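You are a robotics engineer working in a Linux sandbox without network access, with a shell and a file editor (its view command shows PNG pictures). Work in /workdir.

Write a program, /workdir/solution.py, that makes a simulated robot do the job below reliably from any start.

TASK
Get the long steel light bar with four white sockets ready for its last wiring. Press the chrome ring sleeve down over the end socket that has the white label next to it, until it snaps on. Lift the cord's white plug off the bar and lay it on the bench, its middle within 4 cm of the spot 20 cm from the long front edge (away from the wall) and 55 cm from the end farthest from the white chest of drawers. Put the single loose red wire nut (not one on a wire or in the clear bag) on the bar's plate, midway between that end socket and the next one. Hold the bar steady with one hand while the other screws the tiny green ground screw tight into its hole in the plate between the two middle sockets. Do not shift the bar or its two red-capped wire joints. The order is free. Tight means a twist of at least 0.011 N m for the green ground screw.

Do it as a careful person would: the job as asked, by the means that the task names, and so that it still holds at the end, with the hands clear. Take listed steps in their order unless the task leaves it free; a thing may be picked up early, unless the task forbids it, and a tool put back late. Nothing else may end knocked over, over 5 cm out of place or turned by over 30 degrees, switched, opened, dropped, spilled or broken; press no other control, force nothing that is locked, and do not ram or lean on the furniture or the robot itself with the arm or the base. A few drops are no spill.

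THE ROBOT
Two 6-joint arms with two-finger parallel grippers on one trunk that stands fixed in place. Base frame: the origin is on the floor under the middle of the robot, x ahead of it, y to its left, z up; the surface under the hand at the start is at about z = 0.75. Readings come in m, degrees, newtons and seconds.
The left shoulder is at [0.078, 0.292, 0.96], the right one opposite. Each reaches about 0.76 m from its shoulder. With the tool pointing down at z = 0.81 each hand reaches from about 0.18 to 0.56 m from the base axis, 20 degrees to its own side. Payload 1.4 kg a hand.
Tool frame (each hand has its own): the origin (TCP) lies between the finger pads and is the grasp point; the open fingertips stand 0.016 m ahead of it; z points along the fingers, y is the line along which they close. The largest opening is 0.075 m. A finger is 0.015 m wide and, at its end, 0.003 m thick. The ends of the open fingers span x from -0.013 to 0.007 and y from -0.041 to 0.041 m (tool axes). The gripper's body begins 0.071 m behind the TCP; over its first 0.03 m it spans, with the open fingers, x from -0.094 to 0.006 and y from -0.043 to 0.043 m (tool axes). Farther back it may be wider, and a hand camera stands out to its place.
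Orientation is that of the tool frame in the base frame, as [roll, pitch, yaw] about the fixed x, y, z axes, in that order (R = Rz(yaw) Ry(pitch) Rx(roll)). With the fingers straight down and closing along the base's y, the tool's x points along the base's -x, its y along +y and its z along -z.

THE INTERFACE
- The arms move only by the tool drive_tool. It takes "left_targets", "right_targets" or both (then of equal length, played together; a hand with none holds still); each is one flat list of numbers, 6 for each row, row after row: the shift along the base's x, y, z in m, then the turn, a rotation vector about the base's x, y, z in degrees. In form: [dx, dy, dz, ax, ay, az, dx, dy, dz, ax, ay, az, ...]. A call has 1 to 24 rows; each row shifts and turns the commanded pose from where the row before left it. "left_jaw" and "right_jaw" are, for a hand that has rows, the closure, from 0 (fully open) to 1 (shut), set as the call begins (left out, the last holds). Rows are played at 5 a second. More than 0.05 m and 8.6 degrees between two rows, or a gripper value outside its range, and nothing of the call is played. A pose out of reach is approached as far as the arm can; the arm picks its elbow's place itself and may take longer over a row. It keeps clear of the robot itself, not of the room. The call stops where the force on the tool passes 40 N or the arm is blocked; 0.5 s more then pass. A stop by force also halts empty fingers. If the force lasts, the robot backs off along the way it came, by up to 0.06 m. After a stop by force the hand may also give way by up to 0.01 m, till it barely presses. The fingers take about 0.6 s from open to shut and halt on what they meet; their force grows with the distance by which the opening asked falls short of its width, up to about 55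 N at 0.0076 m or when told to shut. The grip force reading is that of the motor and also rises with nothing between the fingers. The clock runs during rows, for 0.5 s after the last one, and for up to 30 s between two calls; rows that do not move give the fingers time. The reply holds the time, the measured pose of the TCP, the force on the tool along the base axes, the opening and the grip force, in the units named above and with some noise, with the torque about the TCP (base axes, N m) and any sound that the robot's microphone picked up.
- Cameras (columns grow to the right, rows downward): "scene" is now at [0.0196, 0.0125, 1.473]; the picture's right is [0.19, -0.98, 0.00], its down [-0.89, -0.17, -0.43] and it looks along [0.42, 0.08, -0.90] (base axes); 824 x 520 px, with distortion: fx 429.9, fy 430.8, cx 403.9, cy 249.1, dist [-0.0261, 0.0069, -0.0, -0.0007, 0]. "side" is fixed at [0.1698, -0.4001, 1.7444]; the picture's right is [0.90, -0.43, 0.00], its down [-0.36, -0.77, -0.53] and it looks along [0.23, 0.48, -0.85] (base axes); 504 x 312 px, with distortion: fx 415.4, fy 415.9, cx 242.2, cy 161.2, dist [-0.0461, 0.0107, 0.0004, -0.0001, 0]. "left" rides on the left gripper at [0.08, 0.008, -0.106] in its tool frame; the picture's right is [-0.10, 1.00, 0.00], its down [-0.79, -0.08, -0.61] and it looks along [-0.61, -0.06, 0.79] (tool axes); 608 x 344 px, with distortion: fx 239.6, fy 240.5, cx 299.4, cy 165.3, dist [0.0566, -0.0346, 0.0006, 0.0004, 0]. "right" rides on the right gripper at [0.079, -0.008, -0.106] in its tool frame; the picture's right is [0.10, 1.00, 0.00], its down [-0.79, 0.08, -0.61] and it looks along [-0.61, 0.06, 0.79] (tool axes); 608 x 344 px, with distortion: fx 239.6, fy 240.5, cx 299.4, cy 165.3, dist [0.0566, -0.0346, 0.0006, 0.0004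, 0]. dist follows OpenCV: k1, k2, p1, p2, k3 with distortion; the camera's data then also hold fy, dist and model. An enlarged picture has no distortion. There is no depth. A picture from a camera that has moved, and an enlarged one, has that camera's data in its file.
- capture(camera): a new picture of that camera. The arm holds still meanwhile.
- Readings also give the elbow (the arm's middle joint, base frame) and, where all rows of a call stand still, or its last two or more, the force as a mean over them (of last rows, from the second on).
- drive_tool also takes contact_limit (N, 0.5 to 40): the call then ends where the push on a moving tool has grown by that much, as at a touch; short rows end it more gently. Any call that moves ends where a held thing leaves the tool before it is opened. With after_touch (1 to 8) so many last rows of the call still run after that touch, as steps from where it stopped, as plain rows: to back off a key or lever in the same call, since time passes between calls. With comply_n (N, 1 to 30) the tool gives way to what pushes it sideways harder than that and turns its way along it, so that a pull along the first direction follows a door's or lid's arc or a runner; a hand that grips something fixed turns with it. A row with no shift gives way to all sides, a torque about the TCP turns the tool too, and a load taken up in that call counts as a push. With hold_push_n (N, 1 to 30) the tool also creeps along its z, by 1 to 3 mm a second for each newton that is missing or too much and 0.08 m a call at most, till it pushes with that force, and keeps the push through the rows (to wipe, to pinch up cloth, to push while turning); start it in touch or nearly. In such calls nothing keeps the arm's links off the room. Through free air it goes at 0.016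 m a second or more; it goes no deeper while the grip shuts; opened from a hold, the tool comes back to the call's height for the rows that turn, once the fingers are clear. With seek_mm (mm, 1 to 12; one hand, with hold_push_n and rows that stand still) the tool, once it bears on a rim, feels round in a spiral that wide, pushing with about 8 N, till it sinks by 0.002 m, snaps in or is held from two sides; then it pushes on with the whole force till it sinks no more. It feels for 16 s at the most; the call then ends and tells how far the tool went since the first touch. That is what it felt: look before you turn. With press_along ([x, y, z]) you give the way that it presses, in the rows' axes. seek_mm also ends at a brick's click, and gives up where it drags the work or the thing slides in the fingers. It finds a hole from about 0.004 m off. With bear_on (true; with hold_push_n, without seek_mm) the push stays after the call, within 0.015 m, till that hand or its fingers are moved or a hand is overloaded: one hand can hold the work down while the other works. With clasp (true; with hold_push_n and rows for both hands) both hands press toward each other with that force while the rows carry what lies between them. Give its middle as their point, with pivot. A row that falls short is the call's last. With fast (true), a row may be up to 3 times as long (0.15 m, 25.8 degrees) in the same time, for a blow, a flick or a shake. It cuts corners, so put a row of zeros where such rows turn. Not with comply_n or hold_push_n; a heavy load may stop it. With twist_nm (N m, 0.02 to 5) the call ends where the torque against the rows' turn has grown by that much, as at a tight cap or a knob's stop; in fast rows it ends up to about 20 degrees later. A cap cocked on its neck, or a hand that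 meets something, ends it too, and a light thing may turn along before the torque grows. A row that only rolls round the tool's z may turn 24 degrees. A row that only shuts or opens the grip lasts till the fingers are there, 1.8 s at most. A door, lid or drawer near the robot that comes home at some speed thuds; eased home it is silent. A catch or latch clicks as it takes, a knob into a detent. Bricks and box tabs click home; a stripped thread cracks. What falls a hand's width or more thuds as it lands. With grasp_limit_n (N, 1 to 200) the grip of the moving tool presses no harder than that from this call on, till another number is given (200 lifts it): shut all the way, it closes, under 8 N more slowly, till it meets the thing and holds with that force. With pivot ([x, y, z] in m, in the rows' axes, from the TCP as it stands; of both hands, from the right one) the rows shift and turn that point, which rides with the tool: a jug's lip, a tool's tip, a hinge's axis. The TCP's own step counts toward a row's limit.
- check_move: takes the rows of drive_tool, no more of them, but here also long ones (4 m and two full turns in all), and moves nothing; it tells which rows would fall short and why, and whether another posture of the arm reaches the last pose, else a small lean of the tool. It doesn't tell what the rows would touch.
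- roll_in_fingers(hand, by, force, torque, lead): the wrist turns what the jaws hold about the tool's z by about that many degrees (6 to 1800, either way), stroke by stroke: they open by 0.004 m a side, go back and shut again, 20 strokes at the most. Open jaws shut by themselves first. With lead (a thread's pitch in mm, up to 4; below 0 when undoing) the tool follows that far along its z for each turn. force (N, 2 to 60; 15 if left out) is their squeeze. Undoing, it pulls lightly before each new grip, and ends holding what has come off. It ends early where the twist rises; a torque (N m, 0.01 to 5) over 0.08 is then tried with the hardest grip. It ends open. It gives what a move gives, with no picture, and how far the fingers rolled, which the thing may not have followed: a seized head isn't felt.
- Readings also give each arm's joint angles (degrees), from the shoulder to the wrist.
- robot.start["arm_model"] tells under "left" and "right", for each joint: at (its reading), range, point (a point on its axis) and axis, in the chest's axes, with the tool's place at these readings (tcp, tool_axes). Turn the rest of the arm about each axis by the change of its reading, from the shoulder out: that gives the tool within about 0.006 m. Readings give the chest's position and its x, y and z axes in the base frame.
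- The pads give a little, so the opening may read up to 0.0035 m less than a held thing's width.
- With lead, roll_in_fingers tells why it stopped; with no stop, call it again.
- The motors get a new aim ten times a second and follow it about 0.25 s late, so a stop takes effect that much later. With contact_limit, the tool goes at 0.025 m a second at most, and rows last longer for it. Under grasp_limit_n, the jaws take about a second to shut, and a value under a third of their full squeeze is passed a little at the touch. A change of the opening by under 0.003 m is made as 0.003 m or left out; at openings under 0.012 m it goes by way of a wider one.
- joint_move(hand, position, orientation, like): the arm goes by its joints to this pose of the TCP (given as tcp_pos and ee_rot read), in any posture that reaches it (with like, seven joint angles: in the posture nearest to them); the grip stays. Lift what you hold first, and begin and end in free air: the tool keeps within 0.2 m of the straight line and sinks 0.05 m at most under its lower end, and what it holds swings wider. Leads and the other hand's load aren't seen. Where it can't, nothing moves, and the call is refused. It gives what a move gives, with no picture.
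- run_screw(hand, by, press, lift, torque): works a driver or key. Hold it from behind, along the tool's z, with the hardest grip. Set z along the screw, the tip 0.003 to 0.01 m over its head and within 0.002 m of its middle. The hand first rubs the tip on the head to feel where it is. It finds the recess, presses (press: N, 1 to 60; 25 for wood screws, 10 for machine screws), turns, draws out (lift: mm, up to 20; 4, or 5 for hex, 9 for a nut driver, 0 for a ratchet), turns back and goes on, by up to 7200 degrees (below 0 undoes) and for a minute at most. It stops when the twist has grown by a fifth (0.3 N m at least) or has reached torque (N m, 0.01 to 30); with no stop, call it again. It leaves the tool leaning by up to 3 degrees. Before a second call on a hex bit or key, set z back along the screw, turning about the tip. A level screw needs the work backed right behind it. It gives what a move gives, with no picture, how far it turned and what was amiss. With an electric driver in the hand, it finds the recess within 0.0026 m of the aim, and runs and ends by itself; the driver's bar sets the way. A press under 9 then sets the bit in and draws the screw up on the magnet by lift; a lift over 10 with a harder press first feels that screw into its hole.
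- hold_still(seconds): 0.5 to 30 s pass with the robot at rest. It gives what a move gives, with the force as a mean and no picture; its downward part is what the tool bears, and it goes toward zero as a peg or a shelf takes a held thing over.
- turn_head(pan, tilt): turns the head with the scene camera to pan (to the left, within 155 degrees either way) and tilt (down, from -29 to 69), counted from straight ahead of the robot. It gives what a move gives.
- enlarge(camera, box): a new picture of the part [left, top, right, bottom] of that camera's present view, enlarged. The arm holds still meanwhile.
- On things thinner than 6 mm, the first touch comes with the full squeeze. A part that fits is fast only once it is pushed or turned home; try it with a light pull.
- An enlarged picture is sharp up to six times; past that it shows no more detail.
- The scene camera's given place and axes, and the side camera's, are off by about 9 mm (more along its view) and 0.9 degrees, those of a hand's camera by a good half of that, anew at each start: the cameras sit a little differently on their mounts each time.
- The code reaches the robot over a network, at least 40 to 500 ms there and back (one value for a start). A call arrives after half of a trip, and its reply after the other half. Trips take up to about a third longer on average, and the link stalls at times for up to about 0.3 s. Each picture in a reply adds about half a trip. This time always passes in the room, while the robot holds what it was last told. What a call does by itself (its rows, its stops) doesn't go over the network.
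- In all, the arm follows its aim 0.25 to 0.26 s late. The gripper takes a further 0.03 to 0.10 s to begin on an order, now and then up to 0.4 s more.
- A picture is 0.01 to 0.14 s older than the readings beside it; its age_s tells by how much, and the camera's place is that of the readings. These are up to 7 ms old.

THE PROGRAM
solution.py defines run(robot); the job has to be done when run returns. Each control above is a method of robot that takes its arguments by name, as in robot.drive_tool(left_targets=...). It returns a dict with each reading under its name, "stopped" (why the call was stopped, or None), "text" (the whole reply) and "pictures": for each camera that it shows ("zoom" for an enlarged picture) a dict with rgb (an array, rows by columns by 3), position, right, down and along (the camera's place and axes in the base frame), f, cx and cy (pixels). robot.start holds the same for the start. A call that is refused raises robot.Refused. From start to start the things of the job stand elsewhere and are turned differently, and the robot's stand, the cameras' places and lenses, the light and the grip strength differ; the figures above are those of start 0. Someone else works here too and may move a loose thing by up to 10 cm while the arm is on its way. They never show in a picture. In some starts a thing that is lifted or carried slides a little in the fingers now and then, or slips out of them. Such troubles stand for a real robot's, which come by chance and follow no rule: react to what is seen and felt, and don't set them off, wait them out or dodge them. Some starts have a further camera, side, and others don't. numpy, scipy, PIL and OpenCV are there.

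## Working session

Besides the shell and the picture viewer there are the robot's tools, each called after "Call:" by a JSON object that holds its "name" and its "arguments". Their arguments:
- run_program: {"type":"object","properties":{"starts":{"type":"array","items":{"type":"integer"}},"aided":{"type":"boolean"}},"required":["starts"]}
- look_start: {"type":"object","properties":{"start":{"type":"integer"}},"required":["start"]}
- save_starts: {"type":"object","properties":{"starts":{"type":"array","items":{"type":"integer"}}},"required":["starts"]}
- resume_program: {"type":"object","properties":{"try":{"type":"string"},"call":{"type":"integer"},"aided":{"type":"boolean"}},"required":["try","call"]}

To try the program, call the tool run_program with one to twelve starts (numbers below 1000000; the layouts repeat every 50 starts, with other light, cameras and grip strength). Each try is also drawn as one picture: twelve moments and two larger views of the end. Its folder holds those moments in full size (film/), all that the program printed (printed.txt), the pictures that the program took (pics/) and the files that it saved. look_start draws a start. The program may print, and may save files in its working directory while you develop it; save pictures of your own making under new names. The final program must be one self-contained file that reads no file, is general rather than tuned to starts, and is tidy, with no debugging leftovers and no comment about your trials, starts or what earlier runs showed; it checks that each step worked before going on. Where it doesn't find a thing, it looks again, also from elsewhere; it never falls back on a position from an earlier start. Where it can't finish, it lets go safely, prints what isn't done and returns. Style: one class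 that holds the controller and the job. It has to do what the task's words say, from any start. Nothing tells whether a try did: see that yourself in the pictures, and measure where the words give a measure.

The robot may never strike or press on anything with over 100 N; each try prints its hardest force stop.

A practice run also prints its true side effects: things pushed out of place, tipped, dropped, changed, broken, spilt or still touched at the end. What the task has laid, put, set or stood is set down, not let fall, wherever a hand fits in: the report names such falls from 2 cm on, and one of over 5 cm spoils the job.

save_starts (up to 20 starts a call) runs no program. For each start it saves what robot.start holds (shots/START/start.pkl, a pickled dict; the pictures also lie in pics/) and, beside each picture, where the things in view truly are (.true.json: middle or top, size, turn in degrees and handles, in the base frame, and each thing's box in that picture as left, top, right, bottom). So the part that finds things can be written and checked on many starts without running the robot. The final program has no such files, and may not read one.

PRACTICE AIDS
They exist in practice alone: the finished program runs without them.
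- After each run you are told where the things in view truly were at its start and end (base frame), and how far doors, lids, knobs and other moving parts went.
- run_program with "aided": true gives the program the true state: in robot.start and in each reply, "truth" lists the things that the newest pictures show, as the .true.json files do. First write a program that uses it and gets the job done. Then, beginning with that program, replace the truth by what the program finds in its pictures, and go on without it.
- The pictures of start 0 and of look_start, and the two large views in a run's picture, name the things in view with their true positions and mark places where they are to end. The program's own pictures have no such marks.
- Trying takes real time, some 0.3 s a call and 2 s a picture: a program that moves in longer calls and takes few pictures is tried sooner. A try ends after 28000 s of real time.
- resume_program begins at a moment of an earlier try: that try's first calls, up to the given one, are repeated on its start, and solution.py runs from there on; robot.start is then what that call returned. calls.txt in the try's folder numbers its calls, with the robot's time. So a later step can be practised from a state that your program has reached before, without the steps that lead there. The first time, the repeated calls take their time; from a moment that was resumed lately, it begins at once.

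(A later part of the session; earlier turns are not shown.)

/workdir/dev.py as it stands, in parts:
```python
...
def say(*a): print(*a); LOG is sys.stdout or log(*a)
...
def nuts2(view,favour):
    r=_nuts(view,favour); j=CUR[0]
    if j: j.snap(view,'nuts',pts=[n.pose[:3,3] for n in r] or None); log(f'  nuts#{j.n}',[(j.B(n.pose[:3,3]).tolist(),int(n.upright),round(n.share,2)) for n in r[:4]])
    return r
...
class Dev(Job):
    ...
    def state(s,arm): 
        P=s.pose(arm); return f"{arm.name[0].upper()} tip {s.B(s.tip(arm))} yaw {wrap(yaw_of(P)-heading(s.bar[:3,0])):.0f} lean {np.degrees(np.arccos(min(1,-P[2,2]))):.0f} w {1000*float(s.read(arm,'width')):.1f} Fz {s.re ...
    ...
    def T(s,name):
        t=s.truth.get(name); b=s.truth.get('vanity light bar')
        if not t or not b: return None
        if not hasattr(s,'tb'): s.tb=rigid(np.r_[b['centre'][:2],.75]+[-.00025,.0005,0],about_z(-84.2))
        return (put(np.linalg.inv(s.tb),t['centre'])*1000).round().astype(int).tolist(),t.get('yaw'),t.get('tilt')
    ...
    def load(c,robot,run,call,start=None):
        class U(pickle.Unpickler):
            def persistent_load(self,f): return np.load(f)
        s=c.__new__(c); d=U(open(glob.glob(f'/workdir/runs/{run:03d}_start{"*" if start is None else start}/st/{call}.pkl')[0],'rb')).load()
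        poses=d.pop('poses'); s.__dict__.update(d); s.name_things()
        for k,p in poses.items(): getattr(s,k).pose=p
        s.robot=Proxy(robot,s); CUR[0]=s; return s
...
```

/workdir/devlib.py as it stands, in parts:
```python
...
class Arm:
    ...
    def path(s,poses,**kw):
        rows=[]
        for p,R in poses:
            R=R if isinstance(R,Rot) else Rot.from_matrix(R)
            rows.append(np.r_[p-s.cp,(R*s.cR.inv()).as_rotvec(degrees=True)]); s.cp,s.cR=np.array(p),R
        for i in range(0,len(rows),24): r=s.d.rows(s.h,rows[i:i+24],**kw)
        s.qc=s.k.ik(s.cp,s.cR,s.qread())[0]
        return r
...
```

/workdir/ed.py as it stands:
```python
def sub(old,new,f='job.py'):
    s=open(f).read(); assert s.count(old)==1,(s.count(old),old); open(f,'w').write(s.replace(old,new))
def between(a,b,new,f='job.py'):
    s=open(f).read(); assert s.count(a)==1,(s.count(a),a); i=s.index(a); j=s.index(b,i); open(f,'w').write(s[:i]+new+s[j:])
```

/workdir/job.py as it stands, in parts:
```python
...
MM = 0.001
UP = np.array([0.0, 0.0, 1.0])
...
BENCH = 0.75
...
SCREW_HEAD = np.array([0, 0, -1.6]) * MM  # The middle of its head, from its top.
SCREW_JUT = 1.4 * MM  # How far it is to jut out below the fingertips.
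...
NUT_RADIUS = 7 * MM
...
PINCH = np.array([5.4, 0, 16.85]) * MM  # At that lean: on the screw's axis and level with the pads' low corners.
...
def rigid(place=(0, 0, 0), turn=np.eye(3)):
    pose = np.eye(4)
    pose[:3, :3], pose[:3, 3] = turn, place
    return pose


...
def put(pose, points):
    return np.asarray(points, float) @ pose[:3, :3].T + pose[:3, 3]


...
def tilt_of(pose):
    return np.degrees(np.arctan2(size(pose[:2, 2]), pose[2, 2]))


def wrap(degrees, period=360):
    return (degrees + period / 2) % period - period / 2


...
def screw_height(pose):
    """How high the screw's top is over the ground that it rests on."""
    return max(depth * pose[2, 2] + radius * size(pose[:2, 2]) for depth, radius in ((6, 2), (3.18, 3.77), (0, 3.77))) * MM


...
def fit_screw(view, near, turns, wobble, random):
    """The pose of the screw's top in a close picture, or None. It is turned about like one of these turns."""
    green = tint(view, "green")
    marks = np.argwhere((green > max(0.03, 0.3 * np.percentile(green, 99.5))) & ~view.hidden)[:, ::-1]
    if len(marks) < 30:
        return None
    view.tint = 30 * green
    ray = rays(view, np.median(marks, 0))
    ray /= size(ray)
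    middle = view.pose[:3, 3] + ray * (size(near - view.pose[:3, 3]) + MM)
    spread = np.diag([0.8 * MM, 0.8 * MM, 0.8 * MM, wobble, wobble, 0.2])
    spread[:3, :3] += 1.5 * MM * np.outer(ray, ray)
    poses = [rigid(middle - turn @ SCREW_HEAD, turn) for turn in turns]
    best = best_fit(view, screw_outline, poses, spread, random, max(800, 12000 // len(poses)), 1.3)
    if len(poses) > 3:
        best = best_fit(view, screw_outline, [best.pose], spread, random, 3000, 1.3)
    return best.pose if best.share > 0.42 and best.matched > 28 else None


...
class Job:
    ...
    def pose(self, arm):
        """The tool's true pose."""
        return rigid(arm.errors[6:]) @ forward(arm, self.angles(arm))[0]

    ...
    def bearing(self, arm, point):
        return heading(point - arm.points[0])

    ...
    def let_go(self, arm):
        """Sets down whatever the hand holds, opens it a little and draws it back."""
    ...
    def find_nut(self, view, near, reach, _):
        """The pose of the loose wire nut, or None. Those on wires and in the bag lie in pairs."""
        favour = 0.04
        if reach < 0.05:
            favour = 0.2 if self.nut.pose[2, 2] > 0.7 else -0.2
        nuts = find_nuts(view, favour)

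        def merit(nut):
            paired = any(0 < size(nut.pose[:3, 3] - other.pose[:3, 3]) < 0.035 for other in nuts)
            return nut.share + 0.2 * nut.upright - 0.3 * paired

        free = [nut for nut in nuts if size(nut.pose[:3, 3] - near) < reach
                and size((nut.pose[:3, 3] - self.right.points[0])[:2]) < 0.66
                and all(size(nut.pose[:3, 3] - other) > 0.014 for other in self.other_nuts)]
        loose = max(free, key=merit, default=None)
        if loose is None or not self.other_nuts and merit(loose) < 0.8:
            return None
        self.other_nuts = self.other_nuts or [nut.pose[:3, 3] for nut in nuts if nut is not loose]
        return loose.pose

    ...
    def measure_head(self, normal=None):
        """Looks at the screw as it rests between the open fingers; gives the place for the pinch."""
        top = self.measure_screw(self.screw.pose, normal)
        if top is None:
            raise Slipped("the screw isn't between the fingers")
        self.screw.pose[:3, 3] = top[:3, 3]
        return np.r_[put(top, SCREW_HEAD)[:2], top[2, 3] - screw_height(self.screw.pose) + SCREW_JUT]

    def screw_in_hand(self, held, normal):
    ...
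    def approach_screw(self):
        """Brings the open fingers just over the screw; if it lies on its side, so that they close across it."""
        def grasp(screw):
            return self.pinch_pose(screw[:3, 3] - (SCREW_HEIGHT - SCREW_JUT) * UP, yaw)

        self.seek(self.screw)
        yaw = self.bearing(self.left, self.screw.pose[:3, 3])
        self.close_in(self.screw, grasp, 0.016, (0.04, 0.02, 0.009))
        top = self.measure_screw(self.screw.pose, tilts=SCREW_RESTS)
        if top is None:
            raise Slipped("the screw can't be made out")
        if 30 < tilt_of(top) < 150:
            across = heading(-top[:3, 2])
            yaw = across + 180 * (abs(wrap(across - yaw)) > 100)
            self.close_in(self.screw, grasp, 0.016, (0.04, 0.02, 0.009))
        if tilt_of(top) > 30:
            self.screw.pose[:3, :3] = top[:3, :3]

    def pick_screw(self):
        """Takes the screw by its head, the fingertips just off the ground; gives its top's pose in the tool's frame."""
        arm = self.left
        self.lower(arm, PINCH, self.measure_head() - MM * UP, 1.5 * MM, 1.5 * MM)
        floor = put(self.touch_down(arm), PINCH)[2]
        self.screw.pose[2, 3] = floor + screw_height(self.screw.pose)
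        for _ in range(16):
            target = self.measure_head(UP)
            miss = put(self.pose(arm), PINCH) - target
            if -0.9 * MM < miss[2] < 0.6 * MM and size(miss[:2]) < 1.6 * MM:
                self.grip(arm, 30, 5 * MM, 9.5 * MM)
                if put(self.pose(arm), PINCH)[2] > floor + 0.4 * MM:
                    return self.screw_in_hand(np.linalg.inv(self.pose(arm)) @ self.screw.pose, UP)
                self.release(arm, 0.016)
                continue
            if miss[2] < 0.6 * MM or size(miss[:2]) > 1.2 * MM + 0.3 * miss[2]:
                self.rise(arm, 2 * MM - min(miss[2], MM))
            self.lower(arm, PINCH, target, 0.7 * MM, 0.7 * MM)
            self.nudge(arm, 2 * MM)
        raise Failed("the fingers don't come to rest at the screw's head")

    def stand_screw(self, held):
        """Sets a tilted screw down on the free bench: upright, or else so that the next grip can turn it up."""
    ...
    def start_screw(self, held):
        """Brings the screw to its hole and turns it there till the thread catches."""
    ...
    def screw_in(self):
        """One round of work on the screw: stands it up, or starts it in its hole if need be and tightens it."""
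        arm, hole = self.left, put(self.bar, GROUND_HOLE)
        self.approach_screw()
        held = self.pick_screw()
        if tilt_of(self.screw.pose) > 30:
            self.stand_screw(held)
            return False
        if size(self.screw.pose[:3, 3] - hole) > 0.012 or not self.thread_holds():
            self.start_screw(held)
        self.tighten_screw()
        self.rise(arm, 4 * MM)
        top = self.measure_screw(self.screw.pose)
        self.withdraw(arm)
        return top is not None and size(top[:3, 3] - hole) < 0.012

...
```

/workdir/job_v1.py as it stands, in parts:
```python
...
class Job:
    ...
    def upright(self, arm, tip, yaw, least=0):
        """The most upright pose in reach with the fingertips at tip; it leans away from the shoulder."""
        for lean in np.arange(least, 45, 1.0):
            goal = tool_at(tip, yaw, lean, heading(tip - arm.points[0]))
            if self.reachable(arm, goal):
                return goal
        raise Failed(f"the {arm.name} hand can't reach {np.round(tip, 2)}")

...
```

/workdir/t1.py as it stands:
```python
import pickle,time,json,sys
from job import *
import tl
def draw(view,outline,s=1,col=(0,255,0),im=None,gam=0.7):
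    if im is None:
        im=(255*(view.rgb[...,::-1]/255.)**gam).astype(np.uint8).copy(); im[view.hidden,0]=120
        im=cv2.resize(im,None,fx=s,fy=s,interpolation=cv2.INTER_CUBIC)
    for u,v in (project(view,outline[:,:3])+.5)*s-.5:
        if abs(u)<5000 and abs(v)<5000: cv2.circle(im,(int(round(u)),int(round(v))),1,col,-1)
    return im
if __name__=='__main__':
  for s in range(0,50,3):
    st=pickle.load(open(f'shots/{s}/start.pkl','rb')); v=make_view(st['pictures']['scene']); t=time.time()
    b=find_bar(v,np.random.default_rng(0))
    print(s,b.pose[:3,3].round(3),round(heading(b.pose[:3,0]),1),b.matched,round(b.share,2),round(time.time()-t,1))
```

Call:
{"name": "resume_program", "arguments": {"try": "049_start229", "call": 178, "aided": true}}

```text
start 229: the program ran to its end; ended at 1236 s after 502 calls; force stops 0; side effects: bulb pack was pushed out of place; light bar is still touched; picture: runs/057_start229/film.png
truly, at the start (base frame, m): fourth lampholder middle [0.529, -0.147, 0.767], turned to 0.0 degrees (shut -2.0, open 2.0); extension cord plug middle [0.506, -0.038, 0.76], turned -121.0 degrees; bench top top [0.46, -0.11, 0.75], turned -90.0 degrees; spare wire nut middle [0.349, -0.078, 0.762], turned 110.0 degrees; light bar last gap top [0.514, -0.076, 0.752], turned -84.0 degrees; vanity light bar middle [0.507, 0.069, 0.76], turned -84.0 degrees; wire nut middle [0.428, 0.068, 0.757], turned -127.0 degrees; wire nut middle [0.418, 0.044, 0.757], turned -152.0 degrees; second lampholder middle [0.499, 0.142, 0.767], turned to 0.0 degrees (shut -2.0, open 2.0); neutral cord tail middle [0.431, -0.015, 0.753]; live cord tail middle [0.447, 0.001, 0.753]; white lead middle [0.494, 0.016, 0.78]; black lead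 middle [0.501, 0.012, 0.784]; split cord end middle [0.438, -0.062, 0.752], turned -90.0 degrees; extension cord middle [0.442, -0.062, 0.754]; first lampholder middle [0.485, 0.286, 0.767], turned to 0.0 degrees (shut -2.0, open 2.0)
truly, at the end (base frame, m): fourth lampholder middle [0.53, -0.146, 0.767], turned to 0.0 degrees (shut -2.0, open 2.0); extension cord plug middle [0.307, 0.195, 0.758], turned 148.0 degrees; bench top top [0.46, -0.11, 0.75], turned -90.0 degrees; spare wire nut middle [0.349, -0.078, 0.762], turned 110.0 degrees; light bar last gap top [0.515, -0.075, 0.752], turned -84.0 degrees; vanity light bar middle [0.508, 0.07, 0.76], turned -84.0 degrees; green ground screw middle [0.352, 0.418, 0.753], turned 177.0 degrees; split cord end middle [0.437, -0.061, 0.752], turned -89.0 degrees; extension cord middle [0.416, -0.024, 0.754]; neutral cord tail middle [0.431, -0.015, 0.753]; third lampholder middle [0.515, -0.002, 0.767], turned to 0.0 degrees (shut -2.0, open 2.0); live cord tail middle [0.446, 0.001, 0.752]; black lead middle [0.501, 0.013, 0.783]; white lead middle [0.494, 0.016, 0.78]; mounting crossbar middle [0.625, -0.141, 0.751], turned -111.0 degrees; chrome socket sleeve middle [0.57, -0.25, 0.761], turned -90.0 degrees
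truly, parts that move: fourth lampholder turns from -2 (shut) to 2 (open) degrees: 0 at the start, 0 to 0 on the way, 0 at the end; second lampholder turns from -2 (shut) to 2 (open) degrees: 0 at the start, 0 to 0 on the way, 0 at the end; first lampholder turns from -2 (shut) to 2 (open) degrees: 0 at the start, 0 to 0 on the way, 0 at the end; third lampholder turns from -2 (shut) to 2 (open) degrees: 0 at the start, 0 to 0 on the way, 0 at the end
tilt 21 179 L tip [-27.1 -11.9  21.5] yaw 120 lean 25 w 6.8 Fz -0.4 ([-26, -15, 20], -22.0, 22)
stood 194 L tip [-365.4 -120.1    6.7] yaw -175 lean 33 w 19.8 Fz -2.3 ([-355, -128, 3], 31.0, 0)
seen tilt 0 214 L tip [-357.1 -123.8   15.8] yaw 103 lean 26 w 15.8 Fz 1.6 ([-355, -128, 3], 31.0, 0)
picked [ 4.2  0.  12.4] 248 L tip [-356.5 -127.5    6.3] yaw 102 lean 26 w 7.6 Fz 0.4 ([-356, -130, 3], -7.0, 0)
DROPPED 254 L tip [-357.3 -127.8   40.8] yaw 115 lean 24 w 12.2 Fz -0.8 ([-355, -131, 3], 8.0, 0)
seen tilt 0 271 L tip [-355.8 -127.1   13.6] yaw 103 lean 26 w 16.6 Fz 2.0 ([-355, -131, 3], 8.0, 0)
picked [ 0.9 -0.  13.3] 306 L tip [-355.8 -132.2    6.6] yaw 103 lean 26 w 6.5 Fz 0.2 ([-355, -131, 4], 17.0, 0)
DROPPED 312 L tip [-354.9 -131.    40.8] yaw 125 lean 17 w 12.6 Fz 0.9 ([-280, -103, 3], -73.0, 180)
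seen tilt 177 328 L tip [-280.3 -102.1   15.3] yaw 88 lean 26 w 16.6 Fz 1.4 ([-280, -103, 3], -73.0, 180)
picked [ 3.1  0.  19.5] 358 L tip [-281.3 -103.9    7.8] yaw 88 lean 26 w 6.5 Fz 1.2 ([-279, -102, 4], -56.0, 175)
stood 374 L tip [-364.9 -130.1   15.9] yaw 178 lean 40 w 20.2 Fz 4.1 ([-354, -123, 3], 33.0, 180)
seen tilt 178 397 L tip [-356.2 -123.3   15.1] yaw 102 lean 26 w 16.6 Fz 2.3 ([-354, -123, 3], 33.0, 180)
Slipped("the screw isn't between the fingers") 407 L tip [-356.6 -126.5    7. ] yaw 102 lean 26 w 16.6 Fz 10.9 ([-354, -123, 3], 33.0, 180)
seen tilt 177 428 L tip [-355.4 -121.7   14.8] yaw 102 lean 26 w 16.6 Fz 1.8 ([-354, -123, 3], 33.0, 180)
Slipped("the left hand's grip has missed") 458 L tip [-354.4 -127.     8.8] yaw 102 lean 26 w 0.0 Fz -0.7 ([-394, -33, 3], 158.0, 180)
seen tilt 177 495 L tip [-396.7  -34.1   12.7] yaw 105 lean 25 w 15.8 Fz 1.9 ([-394, -33, 3], 158.0, 180)
Slipped("the left hand's grip has missed") 531 L tip [-395.6  -37.3    9. ] yaw 105 lean 25 w 0.0 Fz 1.7 ([-394, -33, 3], 158.0, 180)
Slipped("the screw can't be made out") 576 L tip [-341.  -166.7   17.7] yaw 101 lean 26 w 15.8 Fz 2.1 ([-342, -171, 3], -163.0, 58)
seen tilt 59 636 L tip [-350.9 -182.2   15.6] yaw -166 lean 25 w 15.8 Fz 1.8 ([-342, -171, 3], -163.0, 58)
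picked [ 3.8 -0.  13.3] 665 L tip [-342.8 -181.7    9.5] yaw -167 lean 25 w 7.6 Fz 0.6 ([-341, -172, 4], -163.0, 58)
stood 680 L tip [-361.1 -123.6   12.4] yaw 174 lean 35 w 20.5 Fz 1.5 ([-362, -119, 3], 177.0, 0)
```

```bash
cd /workdir; python3 - <<'EOF'
from ed import *
sub('''        return np.r_[put(top, SCREW_HEAD)[:2], top[2, 3] - screw_height(self.screw.pose) + SCREW_JUT]
''','''        return np.r_[put(top, SCREW_HEAD)[:2], top[2, 3] - screw_height(self.screw.pose) + SCREW_JUT * upright(top)]
''','job.py')
sub('''                if put(self.pose(arm), PINCH)[2] > floor + 0.4 * MM:
''','''                if put(self.pose(arm), PINCH)[2] > floor + 0.4 * MM or not upright(self.screw.pose):
''','job.py')
sub('''def wrap(degrees''','''def upright(pose):
    return tilt_of(pose) < 30


def wrap(degrees''','job.py')
sub('''        if tilt_of(top) > 30:
''','''        if not upright(top):
''','job.py')
sub('''        if tilt_of(self.screw.pose) > 30:
''','''        if not upright(self.screw.pose):
''','job.py')
EOF
grep -n "upright" job.py; grep -n "d[0-9]*_screw\|measure_screw @40[0-9]\|measure_screw @57\|fit#.* screw" runs/057_start229/log.txt | awk '{print $2,$3,$4,$5,$(NF-1),$NF}' | tail -70 | tr '\n' ';'
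```

```text
98:def upright(pose):
247:    """The two outermost lines of an upright cylinder, as seen from the eye."""
575:    """The red things of a wire nut's size and shape, the likeliest first; an upright fit gets this head start."""
590:            options.append(Record(pose=pose, upright=z > NUT_RADIUS, share=(model & mask).sum() / (model | mask).sum()))
591:        found.append(max(options, key=lambda option: option.share + favour * option.upright))
1059:            return nut.share + 0.2 * nut.upright - 0.3 * paired
1220:        return np.r_[put(top, SCREW_HEAD)[:2], top[2, 3] - screw_height(self.screw.pose) + SCREW_JUT * upright(top)]
1244:        if not upright(top):
1258:                if put(self.pose(arm), PINCH)[2] > floor + 0.4 * MM or not upright(self.screw.pose):
1269:        """Sets a tilted screw down on the free bench: upright, or else so that the next grip can turn it up."""
1287:        """Turns the left hand about the upright through a point that rides with it, to this yaw on the bar."""
1392:        if not upright(self.screw.pose):
1511:            yaw, upright = self.bearing(arm, nut[:3, 3]), nut[2, 2] > 0.7
1512:            tip = np.r_[nut[:2, 3], BENCH + (0.009 if upright else 0.003)]
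1514:            return tool_at(tip, yaw if upright else yaw + wrap(heading(nut[:3, 2]) - yaw, 180), lean)
fit#39 screw 60 0.69 tilt 21;fit#40 screw 59 0.68 tilt 21;stand_screw @179   stand_screw @179;stand_screw @179-194 None L 31.0, 0);fit#48 screw 74 0.54 tilt 1;fit#49 screw 71 0.53 tilt 1;fit#50 screw 80 0.58 tilt 1;fit#51 screw 73 0.53 tilt 1;fit#52 screw 76 0.55 tilt 1;fit#53 screw 57 0.58 tilt 2;fit#54 screw 56 0.57 tilt 1;fit#62 screw 68 0.51 tilt 1;fit#63 screw 66 0.49 tilt 1;fit#64 screw 76 0.56 tilt 1;fit#65 screw 78 0.58 tilt 1;fit#66 screw 64 0.47 tilt 1;fit#67 screw 46 0.61 tilt 0;fit#68 screw 43 0.61 tilt 0;fit#76 screw 65 0.55 tilt 178;fit#77 screw 63 0.52 tilt 177;fit#78 screw 61 0.51 tilt 178;fit#79 screw 61 0.5 tilt 177;fit#80 screw 55 0.46 tilt 178;fit#81 screw 49 0.64 tilt 175;fit#82 screw 47 0.63 tilt 176;stand_screw @358   stand_screw @358;stand_screw @358-374 None L 33.0, 180);fit#90 screw 65 0.54 tilt 177;fit#91 screw 55 0.46 tilt 178;fit#92 screw 53 0.45 tilt 177;fit#93 screw 49 0.41 tilt 177;measure_screw @406-407 None L Fz 10.9;fit#101 screw 64 0.53 tilt 177;fit#102 screw 67 0.56 tilt 177;fit#103 screw 56 0.47 tilt 176;fit#104 screw 56 0.47 tilt 177;fit#105 screw 56 0.47 tilt 176;fit#118 screw 64 0.54 tilt 177;fit#119 screw 65 0.55 tilt 177;fit#120 screw 68 0.58 tilt 177;fit#121 screw 64 0.54 tilt 177;fit#122 screw 59 0.48 tilt 178;fit#132 screw 54 0.39 tilt 59;fit#133 screw 46 0.33 tilt 59;measure_screw @575-576 None L Fz 2.1;fit#141 screw 68 0.5 tilt 59;fit#142 screw 74 0.53 tilt 59;fit#147 screw 94 0.61 tilt 59;fit#148 screw 103 0.64 tilt 59;fit#149 screw 99 0.58 tilt 59;fit#150 screw 54 0.56 tilt 59;fit#151 screw 57 0.64 tilt 59;stand_screw @665   stand_screw @665;stand_screw @665-680 None L 177.0, 0);
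```

```bash
cd /workdir; python3 - <<'EOF'
from ed import *
f='job.py'
sub("best.share > 0.42 and best.matched > 28","best.share > 0.33 and best.matched > 28",f)
sub("options.append(Record(pose=pose, upright=z > NUT_RADIUS, share=","options.append(Record(pose=pose, share=",f)
sub("favour * option.upright))","favour * upright(option.pose)))",f)
sub("0.2 * nut.upright -","0.2 * upright(nut.pose) -",f)
sub("0.2 if self.nut.pose[2, 2] > 0.7 else","0.2 if upright(self.nut.pose) else",f)
sub('''            yaw, upright = self.bearing(arm, nut[:3, 3]), nut[2, 2] > 0.7
            tip = np.r_[nut[:2, 3], BENCH + (0.009 if upright else 0.003)]
''','''            yaw = self.bearing(arm, nut[:3, 3])
            tip = np.r_[nut[:2, 3], BENCH + (0.009 if upright(nut) else 0.003)]
''',f)
sub("yaw if upright else yaw +","yaw if upright(nut) else yaw +",f)
sub("int(n.upright)","int(upright(n.pose))",'dev.py')
EOF
cat > solution.py <<'EOF'
import sys; sys.path.insert(0,'/workdir')
from dev import *
def run(robot):
    s=Dev.load(robot,57,374,229); arm=s.left; T=lambda k: say(k,s.calls,s.state(arm)[6:],s.T('green ground screw'))
    s.screw.pose=rigid(s.tip(arm)-0.01*UP)
    for k in range(7):
        try:
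            s.approach_screw(); T(f'seen tilt {tilt_of(s.screw.pose):.0f}')
            held=s.pick_screw(); T(f'picked {held[:3,3]*1000}')
            if tilt_of(s.screw.pose)>30: s.stand_screw(held); T('stood')
            else:
                s.start_screw(held); T('started'); break
        except Failed as e: T(repr(e)); s.let_go(arm)
EOF
```

```text
(no output)
```

Call:
{"name": "resume_program", "arguments": {"try": "057_start229", "call": 374, "aided": true}}

```text
start 229: the program ran to its end; ended at 1786 s after 601 calls; force stops 0; side effects: light bar is still touched; picture: runs/058_start229/film.png
truly, at the start (base frame, m): fourth lampholder middle [0.529, -0.147, 0.767], turned to 0.0 degrees (shut -2.0, open 2.0); extension cord plug middle [0.506, -0.038, 0.76], turned -121.0 degrees; bench top top [0.46, -0.11, 0.75], turned -90.0 degrees; spare wire nut middle [0.349, -0.078, 0.762], turned 110.0 degrees; light bar last gap top [0.514, -0.076, 0.752], turned -84.0 degrees; vanity light bar middle [0.507, 0.069, 0.76], turned -84.0 degrees; wire nut middle [0.428, 0.068, 0.757], turned -127.0 degrees; wire nut middle [0.418, 0.044, 0.757], turned -152.0 degrees; second lampholder middle [0.499, 0.142, 0.767], turned to 0.0 degrees (shut -2.0, open 2.0); neutral cord tail middle [0.431, -0.015, 0.753]; live cord tail middle [0.447, 0.001, 0.753]; white lead middle [0.494, 0.016, 0.78]; black lead middle [0.501, 0.012, 0.784]; split cord end middle [0.438, -0.062, 0.752], turned -90.0 degrees; extension cord middle [0.442, -0.062, 0.754]; first lampholder middle [0.485, 0.286, 0.767], turned to 0.0 degrees (shut -2.0, open 2.0)
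truly, at the end (base frame, m): fourth lampholder middle [0.53, -0.147, 0.767], turned to 0.0 degrees (shut -2.0, open 2.0); extension cord plug middle [0.307, 0.195, 0.758], turned 148.0 degrees; bench top top [0.46, -0.11, 0.75], turned -90.0 degrees; spare wire nut middle [0.349, -0.078, 0.762], turned 110.0 degrees; light bar last gap top [0.515, -0.076, 0.752], turned -84.0 degrees; vanity light bar middle [0.507, 0.07, 0.76], turned -84.0 degrees; split cord end middle [0.437, -0.062, 0.752], turned -88.0 degrees; extension cord middle [0.416, -0.024, 0.754]; neutral cord tail middle [0.43, -0.015, 0.753]; third lampholder middle [0.515, -0.003, 0.767], turned to 0.0 degrees (shut -2.0, open 2.0); live cord tail middle [0.446, 0.001, 0.752]; black lead middle [0.501, 0.012, 0.784]; white lead middle [0.494, 0.016, 0.78]; mounting crossbar middle [0.625, -0.141, 0.751], turned -111.0 degrees; chrome socket sleeve middle [0.57, -0.25, 0.761], turned -90.0 degrees; white wire splice middle [0.422, 0.035, 0.757], turned -151.0 degrees
truly, parts that move: fourth lampholder turns from -2 (shut) to 2 (open) degrees: 0 at the start, 0 to 0 on the way, 0 at the end; second lampholder turns from -2 (shut) to 2 (open) degrees: 0 at the start, 0 to 0 on the way, 0 at the end; first lampholder turns from -2 (shut) to 2 (open) degrees: 0 at the start, 0 to 0 on the way, 0 at the end; third lampholder turns from -2 (shut) to 2 (open) degrees: 0 at the start, 0 to 0 on the way, 0 at the end
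seen tilt 58 457 [-361.6 -225.1   15.8] yaw 168 lean 25 w 15.8 Fz 2.1 ([-350, -219, 4], 3.0, 90)
Slipped("the screw isn't between the fingers") 458 [-361.6 -225.1   15.8] yaw 168 lean 25 w 15.8 Fz 2.1 ([-350, -219, 4], 3.0, 90)
seen tilt 90 520 [-361.6 -227.8   12.6] yaw 178 lean 25 w 15.8 Fz -0.2 ([-350, -219, 4], 3.0, 90)
picked [ 1.8 -0.  14. ] 535 [-356.9 -230.1    7.6] yaw 177 lean 25 w 7.6 Fz 14.1 ([-351, -221, 4], 3.0, 90)
stood 554 [-365.5 -124.3    8.5] yaw 13 lean 25 w 20.5 Fz 4.1 ([-370, -121, 4], -161.0, 90)
seen tilt 90 593 [-376.1 -130.5   14.1] yaw -165 lean 25 w 16.6 Fz 2.9 ([-370, -121, 4], -161.0, 90)
picked [ 3.5  0.  14. ] 647 [-372.2 -131.9    6.5] yaw -166 lean 25 w 7.6 Fz 1.2 ([-370, -123, 5], -160.0, 90)
stood 663 [-364.7 -127.6   10.7] yaw 175 lean 39 w 20.5 Fz 2.0 ([-363, -117, 3], -138.0, 58)
seen tilt 59 701 [-356.4 -118.1   14.2] yaw 36 lean 25 w 16.6 Fz 1.9 ([-363, -117, 3], -138.0, 58)
picked [ 2.4 -0.1 13.1] 758 [-355.5 -124.3    6.7] yaw 36 lean 25 w 7.2 Fz 3.4 ([-361, -121, 3], -142.0, 54)
stood 776 [-366.4 -123.8    6.7] yaw 14 lean 25 w 20.2 Fz 3.3 ([-370, -122, 3], -166.0, 58)
seen tilt 59 815 [-376.4 -131.2   15.4] yaw -171 lean 25 w 16.2 Fz 3.2 ([-370, -122, 3], -166.0, 58)
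Slipped("the left hand's grip has missed") 828 [-371.  -136.2    7. ] yaw -172 lean 25 w 0.0 Fz 0.2 ([-370, -122, 3], -166.0, 58)
Failed("the hand can't get at the ground screw") 904 [-405.5 -163.2  199.8] yaw 114 lean 1 w 15.8 Fz -2.9 ([-370, -122, 3], -166.0, 58)
Failed("the hand can't get at the ground screw") 974 [-407.3 -166.8  196.5] yaw 115 lean 0 w 15.8 Fz -1.6 ([-370, -122, 3], -166.0, 58)
```

```bash
cd /workdir; awk '/pick_screw @815/,0' runs/058_start229/log.txt | cut -c1-190 | head -60
```

```text
> pick_screw @815 
  fit#172 screw 97 0.63 [-365.1 -130.4   10.5] yaw -39 tilt 59
< measure_screw @815-816  L tip [-376.4 -131.2   15.4] yaw -171 lean 25 w 16.2 Fz 3.2 top [-365.1 -130.4   10.5] in tool [12.4  1.1 15.7] hex-hand 11.8 truth ([-370, -122, 3], -166.0, 58)
< lower @816-823  L tip [-371.2 -132.3    7. ] yaw -171 lean 25 w 16.2 Fz 2.4 miss [-0.9  0.2 -0.6]
< nudge @823-824 None L tip [-371.1 -132.2    6.8] yaw -171 lean 25 w 16.2 Fz 5.5 
< nudge @824-825 None L tip [-371.6 -132.4    6.6] yaw -171 lean 25 w 16.6 Fz 9.2 
< nudge @825-826 None L tip [-371.3 -132.2    6.8] yaw -171 lean 25 w 16.2 Fz 6.5 
< touch_down @823-826  L tip [-371.3 -132.2    6.8] yaw -171 lean 25 w 16.2 Fz 6.5 touch tip [-371.2 -132.3    7. ]
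  fit#173 screw 80 0.49 [-364.8 -130.     9.8] yaw -37 tilt 58
< measure_screw @826-827  L tip [-371.3 -132.2    6.8] yaw -171 lean 25 w 16.2 Fz 6.5 top [-366.2 -130.1    8.9] in tool [ 3.9 -1.3 11.8] hex-hand 13.8 truth ([-370, -122, 3], -166.0, 58)
  !! call 828 stopped in row 2 (left hand): the held thing left the tool; the commanded pose is now the measured one | left joints allow a turn about the tool's z of: [220.0, -20.0] | stoppe
< grip @827-828 RAISED Slipped("the left hand's grip has missed")
< pick_screw @815-828 RAISED Slipped("the left hand's grip has missed")
Slipped("the left hand's grip has missed") 828 [-371.  -136.2    7. ] yaw -172 lean 25 w 0.0 Fz 0.2 ([-370, -122, 3], -166.0, 58)
> let_go @828 left
< release @828-829 None L tip [-371.  -136.1    7. ] yaw -172 lean 25 w 4.0 Fz -0.6 
< rise @829-832 None L tip [-370.9 -137.9   13.5] yaw -172 lean 25 w 4.0 Fz -2.2 
< withdraw @829-833 None L tip [-371.6 -131.9   65.2] yaw -169 lean 26 w 4.0 Fz -0.7 
< let_go @828-833 None L tip [-371.6 -131.9   65.2] yaw -169 lean 26 w 4.0 Fz -0.7 
> approach_screw @833 
> seek @833 ground screw
  fit#174 bar 15 0.83 [-0.9  1.5  0. ] yaw 0 tilt 0
  fit#175 bar 19 0.25 [ -3.8 -29.    0. ] yaw 4 tilt 0
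  speck#176 None
  fit#177 bar 217 0.77 [-0.9  2.2  0. ] yaw 0 tilt 0
  speck#178 None
  fit#179 bar 333 0.56 [-1.1  2.3  0. ] yaw 0 tilt 0
  speck#180 [-312.9  135.3    6. ]
< seek @833-838 None L tip [-405.2 -166.   203.6] yaw 115 lean 1 w 4.0 Fz -2.4 at [-312.9  135.3    6. ] truth [([-370, -122, 3], -166.0, 58)]
> close_in @838 ground screw
  locate#181 left FAILED 0 0.0 tw [0. 0. 0.] [0. 0. 0.] tip [-314.2  139.2   44.8] 0.8
  speck#182 None
> seek @842 ground screw
< withdraw @842-844 None L tip [-313.1  139.    62.9] yaw 92 lean 27 w 15.8 Fz -0.7 
  fit#183 bar 96 0.83 [-0.8  2.2  0. ] yaw 0 tilt 0
  fit#184 bar 97 0.84 [-0.8  2.2  0. ] yaw 0 tilt 0
  speck#185 None
  fit#186 bar 269 0.79 [-0.8  2.5  0. ] yaw 0 tilt 0
  speck#187 None
  fit#188 bar 329 0.55 [-1.   2.4  0. ] yaw 0 tilt 0
  speck#189 [-299.1  130.8    6. ]
< seek @842-849 None L tip [-404.1 -166.7  198.1] yaw 115 lean 1 w 15.8 Fz -1.5 at [-299.1  130.8    6. ] truth [([-370, -122, 3], -166.0, 58)]
  locate#190 left FAILED 0 0.0 tw [0. 0. 0.] [0. 0. 0.] tip [-299.5  136.4   46.2] 0.9
  speck#191 None
> seek @853 ground screw
< withdraw @853-855 None L tip [-299.4  134.3   60.2] yaw 92 lean 27 w 15.8 Fz -0.5 
  fit#192 bar 113 0.84 [-0.7  2.1  0. ] yaw 0 tilt 0
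  speck#193 None
  fit#194 bar 292 0.81 [-0.7  2.4  0. ] yaw 0 tilt 0
  speck#195 None
  fit#196 bar 335 0.56 [-0.9  2.4  0. ] yaw 0 tilt 0
  speck#197 [-311.3  132.7    6. ]
< seek @853-860 None L tip [-406.  -165.6  200.1] yaw 114 lean 0 w 15.8 Fz -1.5 at [-311.3  132.7    6. ] truth [([-370, -122, 3], -166.0, 58)]
  locate#198 left FAILED 0 0.0 tw [0. 0. 0.] [0. 0. 0.] tip [-312.8  137.3   44.4] 0.7
  speck#199 None
> seek @864 ground screw
< withdraw @864-866 None L tip [-312.3  136.8   59.7] yaw 92 lean 27 w 15.8 Fz -1.4 
  fit#200 bar 96 0.83 [-0.6  2.2  0. ] yaw 0 tilt 0
  fit#201 bar 96 0.83 [-0.6  2.3  0. ] yaw 0 tilt 0
  speck#202 None
```

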